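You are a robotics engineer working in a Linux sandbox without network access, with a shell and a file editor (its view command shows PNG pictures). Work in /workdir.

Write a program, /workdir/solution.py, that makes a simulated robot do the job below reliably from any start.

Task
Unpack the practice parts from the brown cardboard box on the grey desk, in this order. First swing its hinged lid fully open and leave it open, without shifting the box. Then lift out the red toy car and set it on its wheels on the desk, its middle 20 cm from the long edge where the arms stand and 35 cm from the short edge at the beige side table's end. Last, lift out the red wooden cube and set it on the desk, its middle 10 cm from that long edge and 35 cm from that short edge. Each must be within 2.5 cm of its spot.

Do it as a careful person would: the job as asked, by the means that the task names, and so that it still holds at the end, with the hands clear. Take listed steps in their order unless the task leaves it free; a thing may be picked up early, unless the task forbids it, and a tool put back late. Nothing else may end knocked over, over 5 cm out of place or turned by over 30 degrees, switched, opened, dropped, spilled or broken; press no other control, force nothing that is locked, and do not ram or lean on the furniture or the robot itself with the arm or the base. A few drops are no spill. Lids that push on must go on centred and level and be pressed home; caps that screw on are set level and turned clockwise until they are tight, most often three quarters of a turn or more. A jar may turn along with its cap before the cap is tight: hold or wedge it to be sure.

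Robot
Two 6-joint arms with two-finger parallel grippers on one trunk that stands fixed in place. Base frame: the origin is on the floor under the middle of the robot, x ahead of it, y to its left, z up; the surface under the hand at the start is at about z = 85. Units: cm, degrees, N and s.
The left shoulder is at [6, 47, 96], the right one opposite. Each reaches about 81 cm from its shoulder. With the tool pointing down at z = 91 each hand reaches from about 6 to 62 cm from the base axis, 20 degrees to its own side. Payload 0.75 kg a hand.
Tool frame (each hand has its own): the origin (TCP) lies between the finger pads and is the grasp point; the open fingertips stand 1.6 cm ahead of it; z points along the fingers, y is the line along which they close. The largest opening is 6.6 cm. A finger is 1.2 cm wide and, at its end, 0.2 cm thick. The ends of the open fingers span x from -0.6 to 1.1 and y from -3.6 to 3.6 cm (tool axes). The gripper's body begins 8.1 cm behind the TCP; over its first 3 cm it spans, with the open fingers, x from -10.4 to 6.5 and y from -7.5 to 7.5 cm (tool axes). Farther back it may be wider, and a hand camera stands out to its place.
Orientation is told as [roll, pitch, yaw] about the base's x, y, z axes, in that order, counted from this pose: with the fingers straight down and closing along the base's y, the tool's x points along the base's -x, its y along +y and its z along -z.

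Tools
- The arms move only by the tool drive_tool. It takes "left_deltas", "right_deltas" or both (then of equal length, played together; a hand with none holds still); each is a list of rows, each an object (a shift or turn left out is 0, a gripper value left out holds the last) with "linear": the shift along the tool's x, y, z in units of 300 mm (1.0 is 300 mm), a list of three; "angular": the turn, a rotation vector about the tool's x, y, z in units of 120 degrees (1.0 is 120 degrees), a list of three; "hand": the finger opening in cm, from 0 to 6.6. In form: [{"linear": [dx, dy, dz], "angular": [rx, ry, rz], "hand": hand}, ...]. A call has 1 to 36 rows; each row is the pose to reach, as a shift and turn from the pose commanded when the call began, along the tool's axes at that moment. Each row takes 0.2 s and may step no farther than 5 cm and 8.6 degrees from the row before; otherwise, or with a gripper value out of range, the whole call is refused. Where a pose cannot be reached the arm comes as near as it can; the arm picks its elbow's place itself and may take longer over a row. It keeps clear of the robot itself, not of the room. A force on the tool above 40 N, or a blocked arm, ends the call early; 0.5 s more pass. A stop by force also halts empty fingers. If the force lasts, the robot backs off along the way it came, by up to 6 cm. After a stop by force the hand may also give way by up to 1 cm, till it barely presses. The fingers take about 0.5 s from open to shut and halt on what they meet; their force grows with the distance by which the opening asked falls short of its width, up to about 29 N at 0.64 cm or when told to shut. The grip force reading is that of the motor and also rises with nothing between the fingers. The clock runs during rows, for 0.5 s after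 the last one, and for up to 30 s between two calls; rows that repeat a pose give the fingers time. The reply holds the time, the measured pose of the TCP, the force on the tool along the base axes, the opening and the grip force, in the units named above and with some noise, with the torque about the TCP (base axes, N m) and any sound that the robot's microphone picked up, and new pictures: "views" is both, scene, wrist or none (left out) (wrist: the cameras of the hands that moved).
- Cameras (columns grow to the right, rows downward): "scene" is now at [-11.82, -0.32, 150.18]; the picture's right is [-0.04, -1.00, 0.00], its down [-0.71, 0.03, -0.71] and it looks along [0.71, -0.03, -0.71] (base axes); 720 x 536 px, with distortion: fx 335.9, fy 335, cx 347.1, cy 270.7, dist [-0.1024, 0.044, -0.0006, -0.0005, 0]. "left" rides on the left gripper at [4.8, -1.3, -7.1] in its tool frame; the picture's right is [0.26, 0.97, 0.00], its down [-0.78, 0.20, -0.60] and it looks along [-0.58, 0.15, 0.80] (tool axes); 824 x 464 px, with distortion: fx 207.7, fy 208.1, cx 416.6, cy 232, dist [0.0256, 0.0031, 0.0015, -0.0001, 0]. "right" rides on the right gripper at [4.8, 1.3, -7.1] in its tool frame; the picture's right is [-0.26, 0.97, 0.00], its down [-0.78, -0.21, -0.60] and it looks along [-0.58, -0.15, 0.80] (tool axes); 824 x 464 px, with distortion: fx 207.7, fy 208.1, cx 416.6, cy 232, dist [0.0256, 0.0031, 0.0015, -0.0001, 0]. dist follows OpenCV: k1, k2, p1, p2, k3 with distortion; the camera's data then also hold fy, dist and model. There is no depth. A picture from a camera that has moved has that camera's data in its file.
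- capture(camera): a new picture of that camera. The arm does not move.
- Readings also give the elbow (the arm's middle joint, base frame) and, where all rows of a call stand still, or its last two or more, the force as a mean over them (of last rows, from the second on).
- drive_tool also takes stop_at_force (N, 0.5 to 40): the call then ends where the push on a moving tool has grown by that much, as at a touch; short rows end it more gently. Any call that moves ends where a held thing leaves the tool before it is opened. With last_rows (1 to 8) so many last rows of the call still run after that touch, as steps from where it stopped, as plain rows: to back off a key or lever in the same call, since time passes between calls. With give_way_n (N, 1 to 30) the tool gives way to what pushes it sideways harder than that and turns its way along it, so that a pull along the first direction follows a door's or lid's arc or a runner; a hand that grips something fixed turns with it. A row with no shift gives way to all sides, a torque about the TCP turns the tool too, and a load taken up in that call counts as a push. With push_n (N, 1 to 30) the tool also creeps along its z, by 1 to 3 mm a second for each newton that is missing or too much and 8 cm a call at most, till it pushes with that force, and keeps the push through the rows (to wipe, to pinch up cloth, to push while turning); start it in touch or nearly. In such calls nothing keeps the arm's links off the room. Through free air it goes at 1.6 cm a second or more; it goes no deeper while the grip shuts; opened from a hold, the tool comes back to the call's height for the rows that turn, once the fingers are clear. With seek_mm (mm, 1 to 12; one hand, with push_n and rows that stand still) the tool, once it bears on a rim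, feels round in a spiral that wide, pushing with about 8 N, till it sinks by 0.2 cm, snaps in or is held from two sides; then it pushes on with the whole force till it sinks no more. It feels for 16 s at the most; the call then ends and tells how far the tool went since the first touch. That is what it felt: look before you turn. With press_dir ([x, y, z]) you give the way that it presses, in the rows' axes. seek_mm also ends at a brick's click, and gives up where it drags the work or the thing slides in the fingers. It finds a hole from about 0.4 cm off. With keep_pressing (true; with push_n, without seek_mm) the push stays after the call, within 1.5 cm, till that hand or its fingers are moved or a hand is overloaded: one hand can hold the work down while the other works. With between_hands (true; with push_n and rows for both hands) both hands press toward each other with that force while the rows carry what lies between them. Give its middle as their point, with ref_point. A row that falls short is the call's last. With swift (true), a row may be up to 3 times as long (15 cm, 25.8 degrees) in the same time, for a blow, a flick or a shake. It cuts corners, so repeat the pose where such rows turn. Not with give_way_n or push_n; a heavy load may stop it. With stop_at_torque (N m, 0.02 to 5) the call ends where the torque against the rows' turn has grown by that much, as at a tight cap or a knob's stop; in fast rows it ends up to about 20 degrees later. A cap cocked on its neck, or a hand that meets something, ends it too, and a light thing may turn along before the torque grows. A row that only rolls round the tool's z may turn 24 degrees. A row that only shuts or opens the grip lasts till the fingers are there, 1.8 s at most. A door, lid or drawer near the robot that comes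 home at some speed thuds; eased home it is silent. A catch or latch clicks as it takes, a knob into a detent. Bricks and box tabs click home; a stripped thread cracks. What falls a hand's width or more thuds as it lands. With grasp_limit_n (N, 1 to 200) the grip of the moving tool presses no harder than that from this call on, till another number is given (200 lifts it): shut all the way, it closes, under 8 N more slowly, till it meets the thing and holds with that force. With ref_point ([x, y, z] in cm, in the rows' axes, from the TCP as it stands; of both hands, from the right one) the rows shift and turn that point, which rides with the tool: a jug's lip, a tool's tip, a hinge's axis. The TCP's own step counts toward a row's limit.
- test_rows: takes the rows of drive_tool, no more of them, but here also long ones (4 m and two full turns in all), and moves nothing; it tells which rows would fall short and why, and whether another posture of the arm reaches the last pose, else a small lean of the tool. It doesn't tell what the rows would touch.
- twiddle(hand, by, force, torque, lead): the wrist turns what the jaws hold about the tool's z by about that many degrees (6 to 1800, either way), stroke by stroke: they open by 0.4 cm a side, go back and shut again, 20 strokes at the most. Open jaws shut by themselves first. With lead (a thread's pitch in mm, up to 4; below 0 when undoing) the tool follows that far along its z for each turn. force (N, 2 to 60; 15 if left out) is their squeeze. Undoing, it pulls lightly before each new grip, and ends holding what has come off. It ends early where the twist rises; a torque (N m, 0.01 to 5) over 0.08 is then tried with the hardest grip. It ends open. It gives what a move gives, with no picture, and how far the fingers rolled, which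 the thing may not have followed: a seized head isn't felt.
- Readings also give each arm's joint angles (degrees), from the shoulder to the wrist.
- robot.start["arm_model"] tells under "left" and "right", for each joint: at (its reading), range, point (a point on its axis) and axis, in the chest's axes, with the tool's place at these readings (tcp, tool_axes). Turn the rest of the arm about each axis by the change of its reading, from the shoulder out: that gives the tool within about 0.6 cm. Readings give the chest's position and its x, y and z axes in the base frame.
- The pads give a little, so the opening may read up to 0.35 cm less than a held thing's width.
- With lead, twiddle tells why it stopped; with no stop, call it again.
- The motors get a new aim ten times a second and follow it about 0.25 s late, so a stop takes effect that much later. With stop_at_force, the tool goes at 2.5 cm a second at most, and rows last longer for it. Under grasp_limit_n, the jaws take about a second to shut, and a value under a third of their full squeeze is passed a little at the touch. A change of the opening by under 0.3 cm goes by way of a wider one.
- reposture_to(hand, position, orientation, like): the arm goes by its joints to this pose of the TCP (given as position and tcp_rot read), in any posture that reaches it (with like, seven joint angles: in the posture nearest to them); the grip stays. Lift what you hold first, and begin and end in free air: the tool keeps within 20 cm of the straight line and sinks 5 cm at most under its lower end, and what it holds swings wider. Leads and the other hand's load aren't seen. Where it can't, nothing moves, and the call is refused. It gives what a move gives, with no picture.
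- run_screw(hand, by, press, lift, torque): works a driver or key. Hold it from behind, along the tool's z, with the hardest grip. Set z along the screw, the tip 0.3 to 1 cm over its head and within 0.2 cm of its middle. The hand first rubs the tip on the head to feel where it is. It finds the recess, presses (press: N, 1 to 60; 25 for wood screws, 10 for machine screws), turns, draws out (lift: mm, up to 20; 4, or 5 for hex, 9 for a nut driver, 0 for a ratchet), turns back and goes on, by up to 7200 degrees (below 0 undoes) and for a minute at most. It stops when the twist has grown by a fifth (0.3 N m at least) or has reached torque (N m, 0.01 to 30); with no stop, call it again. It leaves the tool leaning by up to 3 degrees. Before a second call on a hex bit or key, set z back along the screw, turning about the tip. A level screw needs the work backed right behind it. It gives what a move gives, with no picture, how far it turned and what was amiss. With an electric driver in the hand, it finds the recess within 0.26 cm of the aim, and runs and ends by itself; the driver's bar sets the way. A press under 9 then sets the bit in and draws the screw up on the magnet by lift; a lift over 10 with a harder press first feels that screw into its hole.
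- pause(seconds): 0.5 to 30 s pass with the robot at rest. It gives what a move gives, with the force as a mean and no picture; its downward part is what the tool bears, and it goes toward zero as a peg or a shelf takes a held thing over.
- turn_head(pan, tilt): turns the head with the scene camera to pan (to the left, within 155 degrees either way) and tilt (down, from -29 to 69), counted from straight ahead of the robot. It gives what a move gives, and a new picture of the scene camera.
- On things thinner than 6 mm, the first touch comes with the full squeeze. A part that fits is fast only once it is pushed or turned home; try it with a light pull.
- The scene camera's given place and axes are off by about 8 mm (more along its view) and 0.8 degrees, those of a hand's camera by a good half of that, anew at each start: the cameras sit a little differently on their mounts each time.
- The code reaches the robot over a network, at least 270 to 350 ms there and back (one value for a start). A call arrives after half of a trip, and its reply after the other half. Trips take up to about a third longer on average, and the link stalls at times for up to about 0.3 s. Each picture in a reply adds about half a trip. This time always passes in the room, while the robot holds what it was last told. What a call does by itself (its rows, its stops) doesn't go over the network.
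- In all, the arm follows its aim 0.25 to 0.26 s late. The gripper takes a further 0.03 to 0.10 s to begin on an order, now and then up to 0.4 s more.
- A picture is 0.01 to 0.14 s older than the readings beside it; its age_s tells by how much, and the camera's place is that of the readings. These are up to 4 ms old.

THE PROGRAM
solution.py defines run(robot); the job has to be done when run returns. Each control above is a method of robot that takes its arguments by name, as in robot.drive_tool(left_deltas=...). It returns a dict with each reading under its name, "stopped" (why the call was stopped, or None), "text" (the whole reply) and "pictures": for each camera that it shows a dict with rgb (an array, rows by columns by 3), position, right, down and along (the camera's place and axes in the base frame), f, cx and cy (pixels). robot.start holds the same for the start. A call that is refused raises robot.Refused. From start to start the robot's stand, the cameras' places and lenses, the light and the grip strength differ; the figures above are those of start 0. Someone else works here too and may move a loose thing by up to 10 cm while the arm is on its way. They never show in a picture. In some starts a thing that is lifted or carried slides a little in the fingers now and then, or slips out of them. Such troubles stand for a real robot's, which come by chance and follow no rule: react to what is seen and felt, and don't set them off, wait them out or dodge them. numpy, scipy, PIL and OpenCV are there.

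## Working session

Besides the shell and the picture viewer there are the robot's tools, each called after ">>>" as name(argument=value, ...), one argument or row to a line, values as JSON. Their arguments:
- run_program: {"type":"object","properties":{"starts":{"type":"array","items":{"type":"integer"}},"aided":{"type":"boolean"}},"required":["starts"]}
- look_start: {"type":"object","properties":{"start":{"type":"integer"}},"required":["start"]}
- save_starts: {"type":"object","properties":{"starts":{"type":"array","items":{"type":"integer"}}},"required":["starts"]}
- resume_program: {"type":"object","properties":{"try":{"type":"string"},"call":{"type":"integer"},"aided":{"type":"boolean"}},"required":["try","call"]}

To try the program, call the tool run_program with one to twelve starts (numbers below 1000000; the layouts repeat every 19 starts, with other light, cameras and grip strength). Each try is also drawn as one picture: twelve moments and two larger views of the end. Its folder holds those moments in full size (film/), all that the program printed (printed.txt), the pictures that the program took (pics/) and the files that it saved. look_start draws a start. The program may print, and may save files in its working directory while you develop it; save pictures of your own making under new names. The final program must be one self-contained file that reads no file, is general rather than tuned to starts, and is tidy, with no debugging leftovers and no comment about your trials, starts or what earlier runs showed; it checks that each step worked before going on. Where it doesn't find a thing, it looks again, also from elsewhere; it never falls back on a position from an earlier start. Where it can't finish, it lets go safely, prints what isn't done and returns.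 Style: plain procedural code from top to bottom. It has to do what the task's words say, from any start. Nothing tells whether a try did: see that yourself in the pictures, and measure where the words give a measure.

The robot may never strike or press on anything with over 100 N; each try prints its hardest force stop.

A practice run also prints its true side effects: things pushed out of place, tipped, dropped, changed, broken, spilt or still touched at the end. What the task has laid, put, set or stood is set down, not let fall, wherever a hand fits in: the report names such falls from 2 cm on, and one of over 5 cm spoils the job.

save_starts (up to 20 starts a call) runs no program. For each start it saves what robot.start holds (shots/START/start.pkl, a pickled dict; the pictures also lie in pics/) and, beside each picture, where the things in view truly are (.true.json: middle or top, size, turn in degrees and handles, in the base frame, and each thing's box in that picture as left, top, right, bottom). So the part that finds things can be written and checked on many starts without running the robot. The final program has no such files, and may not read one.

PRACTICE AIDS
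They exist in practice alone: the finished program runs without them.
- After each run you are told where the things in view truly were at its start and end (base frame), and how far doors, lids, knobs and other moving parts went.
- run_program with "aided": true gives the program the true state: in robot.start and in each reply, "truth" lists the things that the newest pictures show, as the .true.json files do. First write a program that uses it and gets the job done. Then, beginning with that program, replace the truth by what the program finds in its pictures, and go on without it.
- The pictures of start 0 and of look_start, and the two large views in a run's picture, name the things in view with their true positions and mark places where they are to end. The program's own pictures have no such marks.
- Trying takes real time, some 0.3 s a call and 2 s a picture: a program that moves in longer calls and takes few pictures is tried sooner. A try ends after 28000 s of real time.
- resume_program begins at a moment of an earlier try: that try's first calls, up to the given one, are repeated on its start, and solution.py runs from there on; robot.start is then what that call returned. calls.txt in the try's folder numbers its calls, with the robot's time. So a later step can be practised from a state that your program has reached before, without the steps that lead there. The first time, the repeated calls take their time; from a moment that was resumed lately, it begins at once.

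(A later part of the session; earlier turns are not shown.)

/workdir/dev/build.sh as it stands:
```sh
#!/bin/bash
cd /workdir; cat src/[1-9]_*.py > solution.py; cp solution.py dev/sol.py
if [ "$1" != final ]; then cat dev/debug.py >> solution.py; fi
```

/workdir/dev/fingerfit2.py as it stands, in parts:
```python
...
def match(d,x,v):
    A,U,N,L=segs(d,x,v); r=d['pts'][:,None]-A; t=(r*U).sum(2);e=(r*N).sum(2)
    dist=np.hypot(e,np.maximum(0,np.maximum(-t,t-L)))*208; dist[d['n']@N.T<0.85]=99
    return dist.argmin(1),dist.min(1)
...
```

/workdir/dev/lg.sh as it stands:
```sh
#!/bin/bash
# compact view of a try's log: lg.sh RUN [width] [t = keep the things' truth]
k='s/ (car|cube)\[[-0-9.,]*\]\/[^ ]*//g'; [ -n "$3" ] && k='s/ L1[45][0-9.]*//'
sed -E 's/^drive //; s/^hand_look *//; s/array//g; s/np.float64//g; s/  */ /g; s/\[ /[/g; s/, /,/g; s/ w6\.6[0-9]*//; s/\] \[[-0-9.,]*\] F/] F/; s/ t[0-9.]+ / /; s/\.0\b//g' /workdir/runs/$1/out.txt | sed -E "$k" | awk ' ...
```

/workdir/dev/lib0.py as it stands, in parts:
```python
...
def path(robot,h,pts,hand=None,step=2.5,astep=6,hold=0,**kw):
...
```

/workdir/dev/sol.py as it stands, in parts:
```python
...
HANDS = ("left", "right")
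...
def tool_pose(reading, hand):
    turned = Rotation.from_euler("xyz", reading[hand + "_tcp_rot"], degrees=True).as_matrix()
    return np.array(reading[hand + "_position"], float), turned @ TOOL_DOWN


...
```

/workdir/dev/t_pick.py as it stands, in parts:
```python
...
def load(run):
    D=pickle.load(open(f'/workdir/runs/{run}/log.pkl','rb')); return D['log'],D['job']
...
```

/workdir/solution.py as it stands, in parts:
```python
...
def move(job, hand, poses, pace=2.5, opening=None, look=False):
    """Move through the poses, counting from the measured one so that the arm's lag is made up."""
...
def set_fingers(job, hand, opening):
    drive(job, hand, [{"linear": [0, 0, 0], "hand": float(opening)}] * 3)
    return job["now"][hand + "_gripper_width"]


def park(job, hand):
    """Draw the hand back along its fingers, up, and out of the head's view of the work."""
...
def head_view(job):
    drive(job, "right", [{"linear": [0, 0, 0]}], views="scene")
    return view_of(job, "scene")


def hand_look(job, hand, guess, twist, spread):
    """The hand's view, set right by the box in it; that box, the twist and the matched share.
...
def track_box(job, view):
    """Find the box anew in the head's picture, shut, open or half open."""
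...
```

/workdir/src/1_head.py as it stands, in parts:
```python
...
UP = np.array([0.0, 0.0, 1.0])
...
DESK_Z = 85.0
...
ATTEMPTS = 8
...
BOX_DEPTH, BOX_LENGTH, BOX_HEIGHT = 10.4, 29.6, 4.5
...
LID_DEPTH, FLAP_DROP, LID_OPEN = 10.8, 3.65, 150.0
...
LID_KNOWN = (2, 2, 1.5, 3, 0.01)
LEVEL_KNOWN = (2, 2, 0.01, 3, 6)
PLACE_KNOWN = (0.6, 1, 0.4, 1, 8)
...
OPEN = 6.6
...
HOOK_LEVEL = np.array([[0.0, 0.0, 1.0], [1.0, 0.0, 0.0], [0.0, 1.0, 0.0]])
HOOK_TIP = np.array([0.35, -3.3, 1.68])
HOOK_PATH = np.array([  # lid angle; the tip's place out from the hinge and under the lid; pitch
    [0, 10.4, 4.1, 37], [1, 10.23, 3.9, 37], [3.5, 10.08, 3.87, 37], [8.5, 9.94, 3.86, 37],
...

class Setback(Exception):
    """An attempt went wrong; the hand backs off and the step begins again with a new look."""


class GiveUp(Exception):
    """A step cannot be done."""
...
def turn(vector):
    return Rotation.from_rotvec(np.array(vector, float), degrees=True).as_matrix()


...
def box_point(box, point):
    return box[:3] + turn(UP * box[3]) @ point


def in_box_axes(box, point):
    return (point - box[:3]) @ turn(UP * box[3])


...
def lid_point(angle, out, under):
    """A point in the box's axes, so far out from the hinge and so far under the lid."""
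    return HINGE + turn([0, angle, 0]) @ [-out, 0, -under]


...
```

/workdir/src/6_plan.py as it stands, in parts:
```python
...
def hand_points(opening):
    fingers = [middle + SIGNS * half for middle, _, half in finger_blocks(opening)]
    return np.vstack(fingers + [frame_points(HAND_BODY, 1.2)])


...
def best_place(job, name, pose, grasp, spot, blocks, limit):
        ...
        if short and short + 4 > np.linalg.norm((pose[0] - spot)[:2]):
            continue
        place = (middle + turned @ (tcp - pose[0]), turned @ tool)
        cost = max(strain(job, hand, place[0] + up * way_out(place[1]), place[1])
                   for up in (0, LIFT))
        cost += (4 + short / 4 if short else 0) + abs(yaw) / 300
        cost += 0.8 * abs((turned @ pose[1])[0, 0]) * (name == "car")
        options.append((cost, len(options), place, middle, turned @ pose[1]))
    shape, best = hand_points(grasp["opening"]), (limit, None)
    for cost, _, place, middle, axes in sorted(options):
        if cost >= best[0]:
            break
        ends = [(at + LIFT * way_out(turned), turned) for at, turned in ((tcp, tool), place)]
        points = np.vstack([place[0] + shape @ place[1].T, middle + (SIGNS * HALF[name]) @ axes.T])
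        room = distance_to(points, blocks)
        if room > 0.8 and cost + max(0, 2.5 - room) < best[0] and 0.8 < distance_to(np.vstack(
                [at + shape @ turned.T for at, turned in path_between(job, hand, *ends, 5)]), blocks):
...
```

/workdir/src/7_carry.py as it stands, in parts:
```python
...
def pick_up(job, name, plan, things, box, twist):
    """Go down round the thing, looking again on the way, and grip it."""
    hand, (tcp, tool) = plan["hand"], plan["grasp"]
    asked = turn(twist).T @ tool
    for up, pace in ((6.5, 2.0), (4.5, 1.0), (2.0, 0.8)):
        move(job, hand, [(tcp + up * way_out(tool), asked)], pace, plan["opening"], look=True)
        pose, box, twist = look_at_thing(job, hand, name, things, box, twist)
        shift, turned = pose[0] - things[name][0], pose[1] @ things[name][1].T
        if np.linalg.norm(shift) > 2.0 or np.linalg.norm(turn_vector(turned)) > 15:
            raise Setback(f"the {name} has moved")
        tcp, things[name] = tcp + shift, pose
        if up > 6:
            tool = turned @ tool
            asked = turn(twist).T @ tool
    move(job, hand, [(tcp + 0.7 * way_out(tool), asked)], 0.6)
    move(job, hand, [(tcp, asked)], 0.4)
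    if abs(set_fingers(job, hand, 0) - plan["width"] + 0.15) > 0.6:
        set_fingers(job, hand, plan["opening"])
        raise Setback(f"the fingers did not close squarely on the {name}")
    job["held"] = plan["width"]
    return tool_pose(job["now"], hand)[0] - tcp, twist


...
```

```bash
cd /workdir && cp solution.py dev/solution_v1_dbg.py && cp dev/sol.py dev/solution_v1.py && cat > dev/shifts.py <<'E'
import sys,pickle,re,numpy as np
def tr(r,n):
    for t in r.get('truth') or []:
        if t['name']==n: return t
for run in sys.argv[1:]:
    txt=open(run+'/out.txt').read().split('\n'); o=[]; last=None; tip=None
    for i,l in enumerate(txt):
        m=re.match(r'drive #(\d+).* L(\S+).* B\[(\S+), (\S+)\]',l)
        if not m: continue
        b=np.array([float(m.group(3)),float(m.group(4))])
        if last is not None and np.any(b!=last): o.append(f"#{m.group(1)}@{float(m.group(2)):.0f}:{b[0]-last[0]:+.1f},{b[1]-last[1]:+.1f}".replace('0.','.').replace(',+.0',''))
        last=b
        if float(m.group(2))<1 and txt[i+1].startswith('hand_look'): tip=re.findall(r'tip\[([^]]*)\]',txt[i+1])[0].split()
    print(run[-7:],tip,*o)
E
python3 dev/shifts.py runs/016_start2?; dev/lg.sh 016_start28 200 t | sed -n '50,78p' | sed -E 's/ B\[4[01.0-9]*,1[45][.0-9]*\]\/-90//; s/ tip\[[^]]*\]//' | cut -c1-170
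```

```text
start20 ['-0.05', '-0.39', '0.51'] #9@6:+.3,-.1 #10@14:+.1 #13@33:+.1 #14@52:+.1 #17@150:+.2 #18@150:-.2 #27@150:-.1 #28@150:-.2
start21 ['0.', '-0.52', '0.54'] #9@6:+.1,-.1 #10@13:+.1,+.1 #11@19:+.1 #12@24:+.1 #14@47:+.1,-.1 #17@150:+.1 #18@150:-.1
start22 ['-0.17', '-0.02', '0.41'] #9@6:+.3,-.1 #10@13:+.1 #13@30:+.1 #14@52:+.1,-.1 #17@150:+.1 #18@150:-.1
start23 ['-0.08', '0.1', '0.35'] #9@7:+.4,-.1 #10@14:+.1 #13@32:+.1 #14@53:+.1 #17@150:+.1 #18@150:-.2
start24 ['0.03', '-0.47', '0.68'] #9@5:+.2,-.1 #10@14:+.2,-.1 #13@32:+.2 #17@150:+.1 #18@150:-.1 #27@150:+.1
start25 ['-0.11', '-0.11', '0.53'] #9@6:+.3,-.1 #10@14:+.1 #13@32:+.1 #14@54:+.0,-.1 #17@150:+.2 #18@150:-.2
start26 ['-0.01', '-0.39', '0.61'] #9@4:+.1,-.1 #10@13:+.3,-.1 #13@32:+.1,+.1 #14@53:+.0,-.1 #17@150:+.1 #18@150:-.1 #27@150:+.1 #28@150:-.2
start27 ['-0.1', '-0.85', '0.45'] #9@8:+.3,-.1 #12@25:+.1 #13@32:+.1 #17@150:+.1 #18@150:-.1 #27@150:+.1 #28@150:-.1
start28 ['-0.1', '0.13', '0.46'] #9@5:+.2 #10@13:+.0,-.1 #12@24:+.1 #14@51:+.1 #17@150:+.1 #18@150:-.1 #27@150:-.1
start29 ['-0.07', '0.3', '0.44'] #8@-0:+.1 #9@6:+.3 #10@14:+.1,-.1 #12@25:+.1 #13@32:+.1 #14@50:+.1 #17@150:+.2 #18@150:-.2,-.1
#42 r n1 [28.48,-38.01,107.7] F[10,5,4.8] w4.09 car[46.1,-11.8,86.6]/-91/0 cube[40.8,21.9,87.4]/-90/0
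track_box [41.68 15.18 85.87 0.24 150.]
find_things car[46.77 -11.66 87.25] inbox[4.98 -26.86 1.38] yaw-88 up1 cube[41.74 22.29 88.27] inbox[0.09 7.11 2.4] yaw0 up1
plan_move {'cost': (0.15),'hand': 'right','opening': (5.4),'width': (2.9),'grasp': (([46.8,-11.6,87.2]),([-0.01,0.26,-0.97]),([-1. ,-0.03,-0.])),'place': (([46.5,-9.5,87.
#43 r n15 [46.75,-13.62,97.47] F[-17.1,-11.6,-4.8] car[46.1,-11.8,86.6]/-91/0 cube[40.8,21.9,87.4]/-90/0 box[40.64 14.28 84.54 1.41 150.] sh0.92
find_things car[46.29 -12.54 85.91] inbox[4.99 -26.95 1.38] yaw89 up1 cube[40.45 21.51 86.94] inbox[-0.01 7.23 2.4] yaw-3 up1 box[40.64 14.28 84.54 1.42 150.] sh0.93
plan_move {'cost': (0.08),'hand': 'right','opening': (5.4),'width': (2.9),'grasp': (([46.3,-12.3,87.2]),([0. ,0.17,-0.98]),([-1. ,0.01,0.])),'place': (([46. ,-10.3,87.2])
#44 r n3 [46.3,-12.91,93.73] F[-15.6,-13.7,-3] w5.4 car[46.1,-11.8,86.6]/-91/0 cube[40.8,21.9,87.4]/-90/0 box[40.78 14.31 84.73 1.39 150.] sh0.87
#45 r n3 [46.64,-12.64,92.21] F[3.3,-0.5,4.9] w5.4 car[46.1,-11.8,86.6]/-91/0 cube[40.8,21.9,87.4]/-90/0 box[40.75 14.38 84.59 1.22 150.] sh0.90
#46 r n5 [46.42,-12.63,89.51] F[3.9,1.4,5.7] w5.4 car[46.1,-11.8,86.6]/-91/0 cube[40.8,21.9,87.4]/-90/0 box[40.7 14.23 84.83 1.17 150.] sh0.95
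#47 r n3 [46.23,-12.41,88.08] F[3.5,1.4,5.7] w5.4 car[46.1,-11.8,86.6]/-91/0 cube[40.8,21.9,87.4]/-90/0
#48 r n2 [46.23,-12.32,87.38] F[3.4,1.7,5.7] w5.4 car[46.1,-11.8,86.6]/-91/0 cube[40.8,21.9,87.4]/-90/0
#49 r n3 [46.27,-12.25,87.31] F[6.6,4.7,8.7] w2.8 car[46,-11.7,86.6]/-91/0 cube[40.8,21.9,87.4]/-90/0
#50 r n4 [45.76,-12.76,88.19] F[-1.1,-1.5,-8.4] w2.8 car[45.4,-12.3,87.4]/-91/3 cube[40.8,21.9,87.4]/-90/0
#51 r n3 [46.39,-12.39,90.67] F[-1.2,-0.6,-8.7] w2.8 car[46.1,-11.9,90]/-91/0 cube[40.8,21.9,87.4]/-90/0
#52 r n2 [46.21,-10.41,92.4] F[-12.7,-11.9,-3.9] w2.8 car[45.9,-9.9,91.7]/-91/2 cube[40.8,21.9,87.4]/-90/0
#53 r n3 [46.15,-10.21,90.85] F[-17,-15.8,-3.7] w2.8 car[45.8,-9.6,90.1]/-91/1 cube[40.8,21.9,87.4]/-90/0
#54 r n4 [46.18,-10.06,89.24] F[3.6,2.6,5.4] w2.8 car[45.9,-9.5,88.5]/-91/1 cube[40.8,21.9,87.4]/-90/0
#55 r n1 [46.17,-10.05,88.94] F[1.3,-0.2,4.7] w2.8 car[45.9,-9.5,88.2]/-91/1 cube[40.8,21.9,87.4]/-90/0
#56 r n1 [46.24,-9.98,88.57] F[3.9,2.1,5.1] w2.8 car[45.9,-9.4,87.9]/-91/1 cube[40.8,21.9,87.4]/-90/0
#57 r n1 [46.21,-10.03,88.2] F[-1.7,-1.6,3.6] w2.8 car[45.9,-9.5,87.5]/-91/1 cube[40.8,21.9,87.4]/-90/0
#58 r n1 [46.26,-9.97,87.91] F[4.2,1.3,4.8] w2.8 car[46,-9.4,87.2]/-91/1 cube[40.8,21.9,87.4]/-90/0
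#59 r n1 [46.23,-9.97,87.58] F[3.2,1.9,4.3] w2.8 car[45.9,-9.4,86.9]/-91/1 cube[40.8,21.9,87.4]/-90/0
#60 r n1 [46.21,-9.94,87.33] F[5.4,4.6,7.9] w2.8 car[45.9,-9.4,86.6]/-91/1 cube[40.8,21.9,87.4]/-90/0
#61 r n1 [46.23,-9.81,87.3] F[3,3.9,9.4] w2.8 car[45.9,-9.2,86.6]/-91/1 cube[40.8,21.9,87.4]/-90/0
#62 r n1 [46.24,-9.75,87.27] F[2.6,3,12.2] w2.8 car[45.9,-9.2,86.6]/-91/1 cube[40.8,21.9,87.4]/-90/0
#63 r n1 [46.23,-9.83,87.27] F[-11.7,-10.4,3.1] w2.8 car[45.9,-9.3,86.6]/-91/1 cube[40.8,21.9,87.4]/-90/0
#64 r n3 [46.09,-9.95,86.87] F[-10.6,-8.9,1.3] w5.4 car[46,-9.3,86.6]/-91/0 cube[40.8,21.9,87.4]/-90/0
#65 r n19 [28.19,-37.8,107.52] F[9.3,4.7,5.2] w5.4 car[46,-9.3,86.6]/-91/0 cube[40.8,21.9,87.4]/-90/0
```

```bash
cd /workdir && dev/lg.sh 016_start28 200 t | sed -n '27,49p;79,90p' | sed -E 's/ B\[4[01.0-9]*,1[45][.0-9]*\]\/-90//; s/ tip\[[^]]*\]//; s/ cube\[40.8,21.9,87.4\]\/-90\/0//' | cut -c1-170; cat > dev/carry.py <<'E'
# thing's offset in the tool frame during each hold
import sys,pickle; sys.path.insert(0,'/workdir/dev')
from sol import *
np.set_printoptions(precision=1,suppress=True,linewidth=220)
for run in sys.argv[1:]:
    L=pickle.load(open(run+'/log.pkl','rb'))['log']; seg={}; o=[]
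    for k,r in enumerate(L):
        for h in HANDS:
            if r[h+'_grasp_force']>8 and r[h+'_gripper_width']<4.05:
                n='toy car' if r[h+'_gripper_width']<3.3 else 'wooden cube'
                t=[t for t in r.get('truth') or [] if t['name']==n]
                if t:
                    p,R=tool_pose(r,h); seg.setdefault(h,[]).append((k,n[-4:],(np.array(t[0]['centre'])-p)@R,t[0]['tilt'],r[h+'_grasp_force']))
            elif seg.get(h):
                s=seg.pop(h); o.append(f"{h[0]}{s[0][1]} #{s[0][0]} {s[0][2]}->{s[min(2,len(s)-1)][2]}->{s[-3:][0][2]} t{max(x[3] for x in s)} F{s[0][4]:.0f}")
    print(run[-7:],*o,sep=' | ')
E
python3 dev/carry.py runs/016_start2?
```

```text
#21 r n20 [41.43,5.19,97.5] F[-15.4,-18.1,-2.6] car[40.9,8.9,87]/-90/0 box[40.74 14.29 84.13 2.34 150.] sh0.95
find_things car[41.04 8.08 85.91] inbox[0.04 -6.22 1.78] yaw-87 up1 cube[40.46 21.37 86.53] inbox[0.02 7.09 2.4] yaw5 up1 box[40.74 14.31 84.13 2.34 150.] sh0.95
plan_move {'cost': (4.2),'hand': 'right','opening': (4.1),'width': (2.9),'grasp': (([41.1,7.6,86.9]),([-0.03,0.57,-0.82]),([-1. ,-0.06,-0.])),'place': (([46. ,-11.4,86.5]
#22 r n4 [41.36,5.76,93.49] F[-18.3,-21.6,-4.4] w4.09 car[40.9,8.9,87]/-90/0 box[40.82 14.63 84.27 2.36 150.] sh0.67
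#23 r n4 [41.19,6.8,91.42] F[-18.6,-23.8,-2.8] w4.09 car[40.9,8.9,87]/-90/0 box[40.87 14.93 84.29 2.27 150.] sh0.71
#24 r n5 [41.33,7.32,88.95] F[-8.3,-11.6,1.8] w4.09 car[40.9,8.9,87]/-90/0 box[40.84 13.9 84.33 2.45 150.] sh0.77
#25 r n3 [41.21,7.97,88.22] F[4.2,4.1,5.7] w4.09 car[40.9,8.9,87]/-90/0
#26 r n4 [41.02,7.97,86.62] F[-18,-22.5,0] w4.09 car[40.9,8.9,87]/-90/0
#27 r n3 [41.01,8.02,86.61] F[-15.7,-21.3,1.3] w2.8 car[40.8,8.9,87]/-90/0
#28 r n7 [40.61,6.47,89.78] F[7.6,10.1,-6.4] w2.8 car[40.4,7.4,90.1]/-89/2
#29 r n4 [41.34,6.13,92.69] F[0.5,1.5,-8.7] w2.8 car[41.1,7.1,93.1]/-89/1
#30 r n11 [46.27,-13.15,93.01] F[13.1,8,-4.4] w2.8 car[46.4,-12.8,93.1]/-89/2
#31 r n5 [46.26,-11.64,91.03] F[2,-0.1,4.2] w2.8 car[46.4,-11.3,91.1]/-89/3
#32 r n7 [45.97,-11.5,87.8] F[0.1,-0.6,4.8] w2.8 car[46.2,-11.1,87.8]/-89/2
#33 r n1 [46.06,-11.47,87.5] F[3.2,0.1,5.3] w2.8 car[46.2,-11.1,87.5]/-89/2
#34 r n1 [46,-11.45,87.22] F[2.9,1.4,5.7] w2.8 car[46.2,-11.1,87.2]/-89/2
#35 r n1 [46.04,-11.4,86.81] F[2,0.3,5] w2.8 car[46.2,-11.1,86.8]/-89/2
#36 r n1 [46.04,-11.35,86.72] F[3.5,1.2,5.6] w2.8 car[46.2,-11,86.7]/-89/2
#37 r n1 [46.01,-11.22,86.69] F[1.2,0.5,7.6] w2.8 car[46.2,-10.9,86.7]/-89/2
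#38 r n1 [46.02,-11.03,86.65] F[4,2.4,11.6] w2.8 car[46.2,-10.7,86.6]/-89/2
#39 r n1 [45.99,-11.09,86.62] F[-0.7,0.4,5.4] w2.8 car[46.2,-10.8,86.6]/-90/1
#40 r n3 [46.11,-11.24,86.59] F[-1.9,0.3,3.3] w4.06 car[46.2,-10.8,86.6]/-90/0
#41 r n21 [28.52,-37.96,107.73] F[9.6,4.9,5.4] w4.09 car[46.1,-11.8,86.6]/-91/0
#66 r n1 [28.11,-37.87,107.51] F[9.7,4.4,5.4] w5.4 car[46,-9.3,86.6]/-91/0
track_box [41.68 15.18 85.87 0.26 150.]
find_things car[46.6 -9.14 87.25] inbox[4.82 -24.34 1.38] yaw-91 up1 cube[41.74 22.29 88.27] inbox[0.1 7.12 2.4] yaw0 up1
plan_move {'cost': (0.37),'hand': 'left','opening': (6.5),'width': (4),'grasp': (([41.6,22.3,88.2]),([0.5 ,0. ,-0.87]),([-0.,1.,0.])),'place': (([36.4,-9.5,87.8]),([0.25,
#67 l n11 [38.68,22.82,98.14] F[-9.6,10.7,-0.9] car[46,-9.3,86.6]/-91/0 box[41.51 14.24 85.75 0.55 150.] sh0.85
find_things cube[41.41 21.33 88.15] inbox[-0.03 7.09 2.4] yaw1 up1 box[41.52 14.23 85.75 0.55 150.] sh0.86
plan_move {'cost': (0.87),'hand': 'left','opening': (6.5),'width': (4),'grasp': (([41.3,21.3,89.5]),([0.5 ,0. ,-0.87]),([-0.01,1. ,0.])),'place': (([36.1,-10.5,89.1]),([0
#68 l n3 [39.7,21.17,96.09] F[-8.5,10.1,0.4] car[46,-9.3,86.6]/-91/0 cube[40,16.7,87.4]/-90/0 box[41.31 14.18 85.54 0.37 150.] sh0.89
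#69 l n11 [28.49,39.69,107.64] F[11.7,-4.4,6] car[46,-9.3,86.6]/-91/0 cube[40,16.6,87.4]/-90/0
#70 r n1 [27.97,-38,107.47] F[4,2.6,0.9] w5.4 car[46,-9.3,86.6]/-91/0 cube[40,16.6,87.4]/-90/0
track_box [41.69 15.18 85.87 0.2 150.]
find_things car[46.6 -9.14 87.25] inbox[4.83 -24.34 1.38] yaw-91 up1 cube[41.01 16.95 88.27] inbox[-0.67 1.77 2.4] yaw1 up1
start20 | r car #27 [ 0.5 -0.2  0. ]->[ 0.5 -0.2  0.1]->[ 0.4 -0.2  0.2] t4 F25 | lcube #49 [ 0.2 -0.5  1. ]->[ 0.1 -0.4  0.9]->[ 0.6 -0.4  1. ] t2 F26
start21 | r car #27 [ 0.4 -0.2  0.2]->[ 0.4 -0.   0.1]->[ 0.4 -0.4  0.3] t4 F24 | lcube #49 [-0.1  0.8  0.8]->[-0.   0.8  0.8]->[0.8 0.9 0.5] t2 F24
start22 | r car #27 [ 1.4 -0.5  0.4]->[ 1.4 -0.6  0.4]->[ 1.  -0.3  0.4] t2 F29 | lcube #51 [1.  0.7 1.2]->[1.1 0.5 1.3]->[1.1 0.5 1. ] t3 F29
start23 | r car #27 [-0.1  0.1  0.3]->[0.5 0.  1.9]->[ 0.5 -0.   1.7] t5 F34 | lcube #47 [ 0.7 -0.8  0.7]->[ 0.6 -0.7  0.8]->[ 0.2 -0.7  0.9] t3 F33
start24 | r car #27 [0.5 0.1 0.8]->[0.3 0.2 0.8]->[0.5 0.2 0.7] t2 F33 | lcube #50 [ 0.5 -0.1  0.5]->[ 0.4 -0.1  0.5]->[ 0.2 -0.1  0.5] t3 F33
start25 | r car #27 [ 0.7 -0.   0.9]->[ 0.8 -0.1  1. ]->[0.6 0.1 1.1] t2 F33 | lcube #51 [ 0.5 -0.9  0.4]->[ 0.4 -0.7  0.4]->[ 0.  -0.7  1.1] t5 F33
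start26 | r car #27 [ 0.6 -0.1  0.9]->[ 0.5 -0.   0.9]->[ 0.6 -0.   0.7] t3 F22 | lcube #49 [ 1.  -0.4  1. ]->[ 1.1 -0.4  1. ]->[ 0.5 -0.4  1. ] t3 F22
start27 | r car #27 [ 1.9 -0.6  0.7]->[ 2.  -0.5  0.7]->[ 1.3 -0.3  0.8] t3 F28 | lcube #50 [ 0.4 -0.1  0.4]->[ 0.3 -0.   0.5]->[ 0.5 -0.   0.8] t5 F28
start28 | r car #27 [-1.   0.2  0.1]->[-1.1  0.2  0.2]->[-0.3 -0.2  0.1] t3 F34 | r car #49 [-0.5  0.2  0.8]->[-0.4  0.2  0.7]->[-0.5  0.3  0.8] t3 F34 | lcube #77 [1.  0.8 1.5]->[2.  0.6 3.2]->[1.7 0.4 3.2] t6 F33
start29 | r car #27 [ 0.4 -0.1  0.5]->[ 0.5 -0.   0.8]->[ 0.4 -0.2  0.7] t3 F27 | lcube #49 [ 0.5 -0.8  0.9]->[ 0.3 -0.8  0.9]->[ 0.  -0.8  1.2] t2 F27
```

```bash
cd /workdir && cp src/5_lid.py dev/5_lid_v1.py && cp src/1_head.py dev/1_head_v1.py && cat > src/5_lid.py <<'E'
# ---------------------------------------------------------------- the lid

def tip_for(angle, overlap):
    """The fingertip's place in the box's axes: so far past the flap's edge, later on the lid."""
    share = np.clip((angle - 50) / 45, 0, 1)
    hooked = lid_point(angle, LID_DEPTH, FLAP_DROP) + overlap * HOOK_SLOPE
    return (1 - share) * hooked + share * lid_point(angle, *PUSH_POINT)


def entry_for(angle):
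    """How far the fingertip can pass the flap's edge, and its place there, clear of the flap."""
    edge = tip_for(angle, 0)
    overlap = DEEP_HOOK if angle > FLAP_CLEAR - 3 else -BOX_DEPTH / 2 - 0.05 - edge[0]
    return overlap, tip_for(angle, overlap) - UP * min(0.2 + angle / 30, 0.6)


def hook_pose(box, twist, tip, angle=0):
    """The pose to ask for that has the lower fingertip at this place, with the lid at this angle."""
    tool = turn(UP * box[3]) @ turn([0, np.interp(angle, *HOOK_PITCH), 0]) @ HOOK_LEVEL
    return box_point(box, tip) - tool @ HOOK_TIP, turn(twist).T @ tool


def hook_tip(job, box, twist):
    tcp, tool = tool_pose(job["now"], "left")
    return in_box_axes(box, tcp + turn(twist) @ tool @ HOOK_TIP)


def move_tip(job, box, twist, tool, tip, pace, look=False):
    shift = turn(UP * box[3]) @ (tip - hook_tip(job, box, twist))
    move(job, "left", [(tool_pose(job["now"], "left")[0] + shift, tool)], pace, look=look)


def look_at_box(job, guess, twist, lids, spread, most_shift=3.0):
    """The box and the twist in the left hand's picture, trying each of these lid angles."""
    looks = [hand_look(job, "left", np.r_[guess[:4], lid], twist, spread) for lid in lids]
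    _, box, twist, share = max(looks, key=lambda look: look[3])
    if share < 0.55 or np.linalg.norm(box[:2] - guess[:2]) > most_shift:
        raise Setback("the box is not where it was")
    return box, twist


def face_the_flap(job):
    """Bring the left hand before the flap; the box and the twist as it sees them from there."""
    ajar = job["box"][4] > 4
    box, twist = np.r_[job["box"][:2], DESK_Z, job["box"][3], job["box"][4] * ajar], np.zeros(3)
    for offset, most_shift in (([-5.5, 0, 11.6], 6.0), ([-3.8, 0, 5.6], 3.0)):
        move(job, "left", [hook_pose(box, twist, entry_for(box[4])[1] + offset, box[4])],
             opening=OPEN, look=True)
        box, twist = look_at_box(job, box, twist, box[4:], LEVEL_KNOWN if ajar else LID_KNOWN,
                                 most_shift)
    return box, twist


def hook_the_flap(job, box, twist, deeper):
    """Glide the lower fingertip in under the flap, as far as the wall lets it, watching the gap."""
    tool = hook_pose(box, twist, np.zeros(3), box[4])[1]
    for gap, height in ((2.4, 2.0), (1.2, 0.8), (0.4, 0.2), (0, 0), (0, 0), (0, 0), (0, 0)):
        tip, entry = hook_tip(job, box, twist), entry_for(box[4])[1] + [deeper, 0, 0]
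        if tip[0] > entry[0] - 0.15 and tip[2] < entry[2] + 0.25:
            break
        if entry[0] - tip[0] < gap - 0.4:
            continue
        aim = [entry[0] - gap, 0 if gap > 2 else tip[1], entry[2] + height]
        move_tip(job, box, twist, tool, aim, max(0.3, gap / 2), look=True)
        box, twist = look_at_box(job, box, twist, box[4:], LEVEL_KNOWN if box[4] > 2 else LID_KNOWN)
    return box, twist


def raise_the_flap(job, box, twist, top, rise):
    """Lift the hooked flap in short steps along its arc, so that it does not drag the box."""
    start, tool = hook_tip(job, box, twist), tool_pose(job["now"], "left")[1]
    overlap = start[0] - tip_for(box[4], 0)[0]
    arc = np.array([tip_for(angle, overlap) for angle in np.linspace(box[4], top + 5, 20)])
    for _ in range(16):
        height = hook_tip(job, box, twist)[2]
        last = height + rise > tip_for(top, overlap)[2]
        x = 0.8 * np.interp(height + rise / 2, arc[:, 2], arc[:, 0]) + 0.2 * start[0]
        move_tip(job, box, twist, tool, [x, start[1], height + rise], rise, look=last)
        if last:
            box, twist = look_at_box(job, box, twist, (top, box[4]), LEVEL_KNOWN)
            break
    if box[4] < top - 4:
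        raise Setback("the flap slipped off the finger")
    return box, twist


def swing_the_lid(job, box, twist):
    """Push the lid over along its arc, and ease it to its stop."""
    def pushing(angle, offset=(0, 0, 0)):
        return hook_pose(box, twist, tip_for(angle, DEEP_HOOK) + offset, angle)

    for stage in (55, 130):
        if box[4] < stage - 5:
            angles = np.arange(stage, box[4], -8)[::-1]
            move(job, "left", [pushing(angle) for angle in angles], 1.0, look=True)
            box, twist = look_at_box(job, box, twist, (stage, stage - 15), PLACE_KNOWN)
            if box[4] < stage - 15:
                raise Setback("the lid does not follow the finger")
    aim = LID_OPEN + 2
    for _ in range(3):
        move(job, "left", [pushing(136), pushing(aim - 6)], 0.8)
        move(job, "left", [pushing(aim)], 0.4)
        move(job, "left", [pushing(136, [-0.8, 0, 1.2])], 1.0, look=True)
        box, twist = look_at_box(job, box, twist, (LID_OPEN - 2,), PLACE_KNOWN)
        if box[4] > LID_OPEN - 4:
            return
        aim += min(LID_OPEN - 1 - box[4], 4)
    raise Setback("the lid does not go fully open")


def open_lid(job):
    """Hook the flap and lift it, taking a deeper hold as the gap grows, then swing the lid over."""
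    misses = 0
    for _ in range(ATTEMPTS):
        try:
            box, twist = face_the_flap(job)
            deeper = min(0.15 * misses, 0.45) * (box[4] < 2)
            box, twist = hook_the_flap(job, box, twist, deeper)
            misses += 1
            for top, rise in ((12, 0.45), (FLAP_CLEAR, 0.8)):
                if box[4] < top - 3:
                    box, twist = raise_the_flap(job, box, twist, top, rise)
                    box, twist = hook_the_flap(job, box, twist, 0.0)
            swing_the_lid(job, box, twist)
            job["box"][4] = LID_OPEN
            park(job, "left")
            return
        except Setback as setback:
            print("Lid:", setback)
            park(job, "left")
            track_box(job, head_view(job))
    raise GiveUp("the lid could not be opened")


E
python3 - <<'E'
s=open('/workdir/src/1_head.py').read()
a=s.index('HOOK_PATH = '); b=s.index('class Setback')
s=s[:a]+'''HOOK_SLOPE = np.array([1.0, 0.0, -0.75])
HOOK_PITCH = ((90, 105, 135, 143), (37, 40, 50, 55))  # lid angles, and the fingers' pitch at each
FLAP_CLEAR, DEEP_HOOK = 32.0, 1.5  # from this lid angle on, the tip can pass the flap so far
PUSH_POINT = (8.5, 0.3)  # out from the hinge and under the lid


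'''+s[b:]
s=s.replace('LEVEL_KNOWN = (2, 2, 0.01, 3, 6)','LEVEL_KNOWN = (2, 2, 0.02, 3, 8)')
open('/workdir/src/1_head.py','w').write(s)
s=open('/workdir/src/7_carry.py').read()
s=s.replace('''    set_fingers(job, hand, plan["opening"])
    job["held"] = None
''','''    set_fingers(job, hand, min(plan["width"] + 3.0, OPEN))
    job["held"] = None
''')
open('/workdir/src/7_carry.py','w').write(s)
s=open('/workdir/src/6_plan.py').read()
s=s.replace('shape, best = hand_points(grasp["opening"]), (limit, None)','shape, best = hand_points(min(grasp["width"] + 3.0, OPEN)), (limit, None)')
open('/workdir/src/6_plan.py','w').write(s)
E
dev/build.sh; cat >> solution.py <<'E'

def unpack(job):
    pass
E
python3 -c "import solution"
```

```text
(no output)
```

>>> run_program(
  starts=[20,21,22,23,24,29],
  aided=true,
)

```text
start 20: the program ran to its end; ended at 92 s after 38 calls; force stops 0; side effects: none; picture: runs/017_start20/film.png
truly, at the start (base frame, cm): mailer box lid middle [34.4, 10.0, 89.3], turned to -0.0 degrees (shut 0.0, open 150.0); grey desk front strip top [33.5, 20.0, 85.0], turned -90.0 degrees; cardboard mailer box middle [35.5, 10.0, 87.2], turned -90.0 degrees; pendant reset key middle [60.2, 1.6, 89.7], slid to -0.0 (shut 0.0, open 0.2)
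truly, at the end (base frame, cm): mailer box lid middle [46.2, 10.0, 93.1], turned to 150.0 degrees (shut 0.0, open 150.0); toy car middle [35.8, 3.9, 87.0], turned -90.0 degrees; grey desk front strip top [33.5, 20.0, 85.0], turned -90.0 degrees; wooden cube middle [35.8, 16.9, 87.4], turned -90.0 degrees; cardboard mailer box middle [35.7, 9.9, 87.2], turned -90.0 degrees; board eraser middle [56.0, 61.5, 86.5], turned -6.0 degrees; toy car wheel middle [35.8, 6.6, 86.1], turned to -1.7 degrees (shut 0.0, open 360.0)
truly, parts that move: mailer box lid turns from 0 (shut) to 150 (open) degrees: -0 at the start, -0 to 150 on the way, 150 at the end; pendant reset key slides from 0 (shut) to 2 (open) mm: -0 at the start, -0 to -0 on the way, -0 at the end; toy car wheel turns from 0 (shut) to 360 (open) degrees: -0.6 at the start, -2 to -0.6 on the way, -1.7 at the end; pendant teach switch turns from 0 (shut) to 70 (open) degrees: 0 at the start, 0 to 0 on the way, 0 at the end; emergency stop button slides from 0 (shut) to 4 (open) mm: 0 at the start, 0 to 0 on the way, 0 at the end; laptop space bar slides from 0 (shut) to 2 (open) mm: -0 at the start, -0 to -0 on the way, -0 at the end
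Done: the lid is open, and the car and the cube are on their spots.

start 21: the program ran to its end; ended at 302 s after 126 calls; force stops 0; side effects: none; picture: runs/017_start21/film.png
truly, at the start (base frame, cm): mailer box lid middle [34.4, 15.0, 89.3], turned to -0.0 degrees (shut 0.0, open 150.0); grey desk front strip top [33.5, 25.0, 85.0], turned -90.0 degrees; cardboard mailer box middle [35.5, 15.0, 87.2], turned -90.0 degrees; pendant reset key middle [60.2, 6.6, 89.7], slid to -0.0 (shut 0.0, open 0.2)
truly, at the end (base frame, cm): mailer box lid middle [34.5, 15.0, 90.0], turned to 6.4 degrees (shut 0.0, open 150.0); cardboard mailer box middle [35.6, 15.0, 87.2], turned -90.0 degrees; board eraser middle [56.0, 66.5, 86.5], turned -6.0 degrees
truly, parts that move: mailer box lid turns from 0 (shut) to 150 (open) degrees: -0 at the start, -0 to 6.4 on the way, 6.4 at the end; pendant reset key slides from 0 (shut) to 2 (open) mm: -0 at the start, -0 to -0 on the way, -0 at the end
Lid: the flap slipped off the finger
Lid: the flap slipped off the finger
Lid: the box is not where it was
Lid: the flap slipped off the finger
Lid: the flap slipped off the finger
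Lid: the flap slipped off the finger
Lid: the flap slipped off the finger
Lid: the flap slipped off the finger
Not done: lid, car, cube (the lid could not be opened).

start 22: the program ran to its end; ended at 224 s after 88 calls; force stops 0; side effects: none; picture: runs/017_start22/film.png
truly, at the start (base frame, cm): mailer box lid middle [39.4, 15.0, 89.3], turned to -0.0 degrees (shut 0.0, open 150.0); grey desk front strip top [38.5, 25.0, 85.0], turned -90.0 degrees; cardboard mailer box middle [40.5, 15.0, 87.2], turned -90.0 degrees; pendant reset key middle [65.2, 6.6, 89.7], slid to -0.0 (shut 0.0, open 0.2)
truly, at the end (base frame, cm): mailer box lid middle [41.5, 14.6, 92.7], turned to 31.6 degrees (shut 0.0, open 150.0); toy car middle [42.0, 8.6, 87.0], turned -88.0 degrees; grey desk front strip top [38.5, 25.0, 85.0], turned -90.0 degrees; wooden cube middle [41.5, 21.6, 87.4], turned -88.0 degrees; cardboard mailer box middle [41.8, 14.7, 87.2], turned -88.0 degrees; toy car wheel middle [41.9, 11.3, 86.1], turned to -1.7 degrees (shut 0.0, open 360.0); toy car wheel middle [42.0, 6.0, 86.1], turned to 0.4 degrees (shut 0.0, open 360.0)
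truly, parts that move: mailer box lid turns from 0 (shut) to 150 (open) degrees: -0 at the start, -0 to 31.6 on the way, 31.6 at the end; pendant reset key slides from 0 (shut) to 2 (open) mm: -0 at the start, -0 to -0 on the way, -0 at the end; toy car wheel turns from 0 (shut) to 360 (open) degrees: -1.7 at the start, -1.7 to -1.7 on the way, -1.7 at the end; toy car wheel turns from 0 (shut) to 360 (open) degrees: -1.7 at the start, -1.7 to -1.7 on the way, -1.7 at the end; toy car wheel turns from 0 (shut) to 360 (open) degrees: 0.4 at the start, 0.4 to 0.4 on the way, 0.4 at the end
Lid: the flap slipped off the finger
Lid: the flap slipped off the finger
Lid: the box is not where it was
Lid: the box is not where it was
Lid: the box is not where it was
Lid: the box is not where it was
Lid: the box is not where it was
Lid: the box is not where it was
Not done: lid, car, cube (the lid could not be opened).

start 23: the program ran to its end; ended at 245 s after 100 calls; force stops 0; side effects: none; picture: runs/017_start23/film.png
truly, at the start (base frame, cm): mailer box lid middle [34.4, 10.0, 89.3], turned to -0.0 degrees (shut 0.0, open 150.0); grey desk front strip top [33.5, 20.0, 85.0], turned -90.0 degrees; cardboard mailer box middle [35.5, 10.0, 87.2], turned -90.0 degrees; pendant reset key middle [60.2, 1.6, 89.7], slid to -0.0 (shut 0.0, open 0.2); teach pendant middle [64.9, 3.7, 88.1], turned -89.0 degrees
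truly, at the end (base frame, cm): mailer box lid middle [47.8, 10.3, 93.1], turned to 150.0 degrees (shut 0.0, open 150.0); toy car middle [37.6, 3.8, 87.0], turned -87.0 degrees; grey desk front strip top [33.5, 20.0, 85.0], turned -90.0 degrees; wooden cube middle [36.5, 19.8, 87.4], turned -86.0 degrees; cardboard mailer box middle [37.3, 9.8, 87.2], turned -87.0 degrees; board eraser middle [56.0, 61.5, 86.5], turned -6.0 degrees; toy car wheel middle [37.5, 6.4, 86.1], turned to -3.3 degrees (shut 0.0, open 360.0)
truly, parts that move: mailer box lid turns from 0 (shut) to 150 (open) degrees: -0 at the start, -0 to 150 on the way, 150 at the end; pendant reset key slides from 0 (shut) to 2 (open) mm: -0 at the start, -0 to -0 on the way, -0 at the end; pendant teach switch turns from 0 (shut) to 70 (open) degrees: 0 at the start, 0 to 0 on the way, 0 at the end; toy car wheel turns from 0 (shut) to 360 (open) degrees: -3.4 at the start, -3.4 to -3.4 on the way, -3.4 at the end; toy car wheel turns from 0 (shut) to 360 (open) degrees: 0.8 at the start, 0.8 to 0.8 on the way, 0.8 at the end; toy car wheel turns from 0 (shut) to 360 (open) degrees: 0.8 at the start, -3.4 to 0.8 on the way, -3.3 at the end; emergency stop button slides from 0 (shut) to 4 (open) mm: 0 at the start, 0 to 0 on the way, 0 at the end; laptop space bar slides from 0 (shut) to 2 (open) mm: -0 at the start, -0 to -0 on the way, -0 at the end
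Lid: the flap slipped off the finger
Lid: the flap slipped off the finger
Lid: the box is not where it was
Lid: the flap slipped off the finger
Done: the lid is open, and the car and the cube are on their spots.

start 24: the program ran to its end; ended at 88 s after 36 calls; force stops 0; side effects: none; picture: runs/017_start24/film.png
truly, at the start (base frame, cm): mailer box lid middle [34.4, 15.0, 89.3], turned to -0.0 degrees (shut 0.0, open 150.0); grey desk front strip top [33.5, 25.0, 85.0], turned -90.0 degrees; cardboard mailer box middle [35.5, 15.0, 87.2], turned -90.0 degrees; pendant reset key middle [60.2, 6.6, 89.7], slid to -0.0 (shut 0.0, open 0.2); teach pendant middle [64.9, 8.7, 88.1], turned -89.0 degrees
truly, at the end (base frame, cm): mailer box lid middle [46.2, 15.0, 93.1], turned to 150.0 degrees (shut 0.0, open 150.0); toy car middle [35.8, 8.9, 87.0], turned -90.0 degrees; grey desk front strip top [33.5, 25.0, 85.0], turned -90.0 degrees; wooden cube middle [35.7, 21.9, 87.4], turned -90.0 degrees; cardboard mailer box middle [35.7, 14.9, 87.2], turned -90.0 degrees; toy car wheel middle [35.8, 11.5, 86.1], turned to 0.3 degrees (shut 0.0, open 360.0); toy car wheel middle [35.8, 6.2, 86.1], turned to 0.4 degrees (shut 0.0, open 360.0); board eraser middle [56.0, 66.5, 86.5], turned -6.0 degrees
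truly, parts that move: mailer box lid turns from 0 (shut) to 150 (open) degrees: -0 at the start, -0 to 150 on the way, 150 at the end; pendant reset key slides from 0 (shut) to 2 (open) mm: -0 at the start, -0 to -0 on the way, -0 at the end; toy car wheel turns from 0 (shut) to 360 (open) degrees: 0.8 at the start, -0.2 to 0.8 on the way, 0.3 at the end; pendant teach switch turns from 0 (shut) to 70 (open) degrees: 0 at the start, 0 to 0 on the way, 0 at the end; emergency stop button slides from 0 (shut) to 4 (open) mm: 0 at the start, 0 to 0 on the way, 0 at the end; toy car wheel turns from 0 (shut) to 360 (open) degrees: 0.3 at the start, 0.3 to 0.3 on the way, 0.3 at the end; toy car wheel turns from 0 (shut) to 360 (open) degrees: 0.4 at the start, 0.4 to 0.4 on the way, 0.4 at the end
Done: the lid is open, and the car and the cube are on their spots.

start 29: the program ran to its end; ended at 248 s after 93 calls; force stops 0; side effects: none; picture: runs/017_start29/film.png
truly, at the start (base frame, cm): mailer box lid middle [34.4, 10.0, 89.3], turned to -0.0 degrees (shut 0.0, open 150.0); grey desk front strip top [33.5, 20.0, 85.0], turned -90.0 degrees; cardboard mailer box middle [35.5, 10.0, 87.2], turned -90.0 degrees; pendant reset key middle [60.2, 1.6, 89.7], slid to -0.0 (shut 0.0, open 0.2); teach pendant middle [64.9, 3.7, 88.1], turned -89.0 degrees
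truly, at the end (base frame, cm): mailer box lid middle [34.8, 9.9, 90.5], turned to 10.5 degrees (shut 0.0, open 150.0); cardboard mailer box middle [35.8, 9.9, 87.2], turned -90.0 degrees; board eraser middle [56.0, 61.5, 86.5], turned -6.0 degrees
truly, parts that move: mailer box lid turns from 0 (shut) to 150 (open) degrees: -0 at the start, -0 to 10.5 on the way, 10.5 at the end; pendant reset key slides from 0 (shut) to 2 (open) mm: -0 at the start, -0 to -0 on the way, -0 at the end
Lid: the flap slipped off the finger
Lid: the flap slipped off the finger
Lid: the flap slipped off the finger
Lid: the flap slipped off the finger
Lid: the box is not where it was
Lid: the box is not where it was
Lid: the box is not where it was
Lid: the box is not where it was
Not done: lid, car, cube (the lid could not be opened).
```

```bash
cd /workdir && cat > dev/ll.sh <<'E'
#!/bin/bash
# lid log: ll.sh RUN from to
/workdir/dev/lg.sh $1 400 | sed -E 's/ F\[[^]]*\]//; s/ w6\.5[0-9]//; s/ l n[0-9]+//; s/\/-90//' | sed -n "$2,$3p" | cut -c1-${4:-175}
E
chmod +x dev/ll.sh; dev/ll.sh 017_start21 4 40; echo; dev/ll.sh 017_start20 8 36
```

```text
#1 [25.61,15.25,101.2] L-0 B[35.5,15] box[34.52 13.8 84.65 -0.15 -0.] sh1.00 tip[-4.31 1.86 12.9]
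#2 [26.11,13.53,94.49] L-0 B[35.5,15] box[34.47 14.2 84.66 -0.25 0.] sh0.99 tip[-3.76 -0.3 6.18]
#3 [27.46,13.84,90.74] L-0 B[35.5,15] box[34.37 14.7 84.74 -0.45 0.] sh0.99 tip[-2.29 -0.55 2.35]
#4 [28.49,13.94,89.86] L-0 B[35.5,15] box[34.36 14.84 84.77 -0.3 0.] sh0.98 tip[-1.25 -0.57 1.44]
#5 [29.12,14.03,89.08] L-0 B[35.5,15] box[34.36 15.07 84.7 -0.51 0.] sh0.94 tip[-0.65 -0.7 0.73]
#6 [29.73,14.12,88.81] L-0 B[35.5,15] box[34.34 14.95 84.7 -0.34 0.] sh0.97 tip[-0.05 -0.51 0.46]
#7 [29.8,14.2,88.78] L-0 B[35.5,15]
#8 [29.77,14.21,88.79] L-0 B[35.5,15]
#9 [29.67,14.24,88.76] L-0 B[35.5,15]
#10 [29.71,14.09,89.24] L-0 B[35.5,15]
#11 [29.66,14.04,89.52] L0.7 B[35.5,15]
#12 [29.66,14.13,90.05] L3.6 B[35.6,15]
#13 [29.5,14.23,90.55] L6.1 B[35.6,15]
#14 [29.37,13.99,90.93] L6.4 B[35.6,15]
#15 [29.36,13.89,91.79] L6.4 B[35.6,15]
#16 [29.22,14.09,92.2] L6.4 B[35.6,15] box[34.52 14.66 84.7 -0.5 6.81] sh0.96 tip[-0.78 -0.29 3.85] box[34.52 14.61 84.7 -0.5 6.72] sh0.96 tip[-0.78 -0.24 3.85]
#17 [27.72,40.23,108.21] L6.4 B[35.6,15]
#18 r n1 [28.14,-37.84,107.56] L6.4 B[35.6,15]
track_box [35.89 15.65 85.27 -1.17 0.]
#19 [25.89,15.72,100.63] L6.4 B[35.6,15] box[35.47 12.97 86. 0.5 0.] sh1.00 tip[-4.66 3.31 10.95]
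#20 [27.12,12.6,96.13] L6.4 B[35.6,15] box[35.03 13.23 86. 0.87 0.] sh0.96 tip[-3.29 -0.11 6.48]
#21 [28.07,12.24,92.53] L6.4 B[35.6,15] box[34.56 13.59 86.01 0.98 0.] sh0.85 tip[-1.91 -0.93 2.86]
#22 [28.99,12.41,90.85] L6.4 B[35.6,15] box[34.12 16.05 86.28 -0.75 0.] sh0.91 tip[-0.37 -3.31 0.91]
#23 [29.04,12.47,90.65] L6.4 B[35.6,15] box[34.05 16.23 86.35 -0.82 0.] sh0.88 tip[-0.24 -3.4 0.63]
#24 [29.41,12.51,90.47] L6.4 B[35.6,15] box[34.11 16.15 86.27 -0.79 0.] sh0.90 tip[0.07 -3.27 0.53]
#25 [29.4,12.54,90.43] L6.4 B[35.6,15]
#26 [29.37,12.69,90.41] L6.4 B[35.6,15]
#27 [29.34,12.66,90.53] L6.4 B[35.6,15]
#28 [29.4,12.39,90.78] L6.4 B[35.6,15]
#29 [29.36,12.28,91.34] L6.4 B[35.6,15]
#30 [29.23,12.36,91.96] L6.4 B[35.6,15]
#31 [29.05,12.58,92.42] L6.4 B[35.6,15]
#32 [29,12.87,92.54] L6.4 B[35.6,15]
#33 [28.98,12.49,93.1] L6.4 B[35.6,15] box[34.63 15.59 86.27 -0.76 1.6] sh0.86 tip[-0.93 -2.75 3.17] box[34.62 15.55 86.27 -0.74 1.4] sh0.86 tip[-0.93 -2.71 3.17]
#34 [27.82,40.05,107.93] L6.4 B[35.6,15]
#35 r n1 [28.1,-37.88,107.66] L6.4 B[35.6,15]
track_box [35.84 15.62 85.27 -0.91 0.]

#5 [30.57,11.4,88.6] L-0 B[35.5,10] box[35.5 12.14 84.3 1.63 0.] sh0.89 tip[-0.42 -0.25 0.66]
#6 [30.89,11.42,88.4] L-0 B[35.5,10] box[35.48 12.02 84.3 1.81 0.] sh0.92 tip[-0.04 -0.09 0.45]
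#7 [30.88,11.41,88.38] L-0 B[35.5,10]
#8 [30.85,11.44,88.35] L-0 B[35.5,10]
#9 [30.9,11.39,88.43] L-0 B[35.5,10]
#10 [30.95,11.4,88.79] L-0 B[35.5,10]
#11 [30.83,11.47,89.19] L1.9 B[35.5,10]
#12 [30.73,11.46,89.78] L4.9 B[35.6,10]
#13 [30.58,11.51,90.12] L6.7 B[35.6,10]
#14 [30.47,11.51,90.46] L8.2 B[35.6,10]
#15 [30.5,11.38,90.88] L10.6 B[35.6,10]
#16 [30.45,11.3,91.34] L13 B[35.6,10] box[35.62 11.64 84.3 1.7 12.5] sh0.94 tip[-0.59 0.15 3.39] box[35.63 11.63 84.3 1.68 12.45] sh0.91 tip[-0.61 0.16 3.39]
#17 [30.6,11.12,91.46] L14.3 B[35.7,10] box[35.72 11.64 84.3 1.62 13.49] sh0.91 tip[-0.53 -0.09 3.5]
#18 [31.09,11.13,90.72] L14.6 B[35.7,9.9] box[35.81 11.8 84.3 1.49 13.93] sh0.91 tip[-0.17 -0.24 2.77]
#19 [31.15,11.21,90.23] L14.6 B[35.7,9.9] box[35.7 11.49 84.3 1.87 14.22] sh0.90 tip[-0.03 0.24 2.29]
#20 [31.13,11.29,90.23] L14.6 B[35.7,9.9]
#21 [31.22,11.27,90.52] L14.4 B[35.7,9.9]
#22 [31.22,11,91.46] L16.2 B[35.8,9.9]
#23 [31.13,11.18,92.12] L19.2 B[35.8,9.9]
#24 [31.08,11.32,92.91] L22.9 B[35.8,9.9]
#25 [31.15,11.35,93.59] L26.5 B[35.8,9.9]
#26 [31.19,11.19,94.4] L30.5 B[35.8,9.9]
#27 [31.46,11.05,95.16] L34.5 B[35.8,9.9] box[36.34 9.97 84.3 2.09 32.66] sh0.94 tip[-0.15 1.61 7.19] box[34.32 11.85 84.31 2.71 10.19] sh0.72 tip[1. -0.34 7.39]
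#28 [31.23,11.14,94.99] L35.3 B[35.8,9.9] box[36.3 9.71 84.3 2.27 33.64] sh0.93 tip[-0.43 1.94 7.04]
#29 [32.15,11.18,94.97] L35.3 B[35.8,9.9] box[36.35 9.64 84.3 2.18 33.34] sh0.94 tip[0.41 1.98 7.02]
#30 [32.58,11.08,93.95] L35.5 B[35.8,9.9] box[36.32 9.57 84.3 2.19 33.3] sh0.91 tip[0.91 1.99 6.]
#31 [34.71,9.11,97.09] L52.4 B[35.8,9.9] box[36.07 9.88 83.74 2.05 52.98] sh0.99 tip[3.02 -0.29 9.74] box[36.16 9.87 83.85 2.06 52.22] sh0.99 tip[2.96 -0.27 9.63]
#32 [47.83,9.84,99.56] L128.6 B[35.7,10] box[36.15 9.32 83.8 1.86 128.94] sh1.00 tip[15.53 0.51 12.32] box[36.28 9.3 83.77 1.89 127.89] sh1.00 tip[15.47 0.51 12.32]
#33 [50.04,9.41,96.78] L150 B[35.8,10]
```

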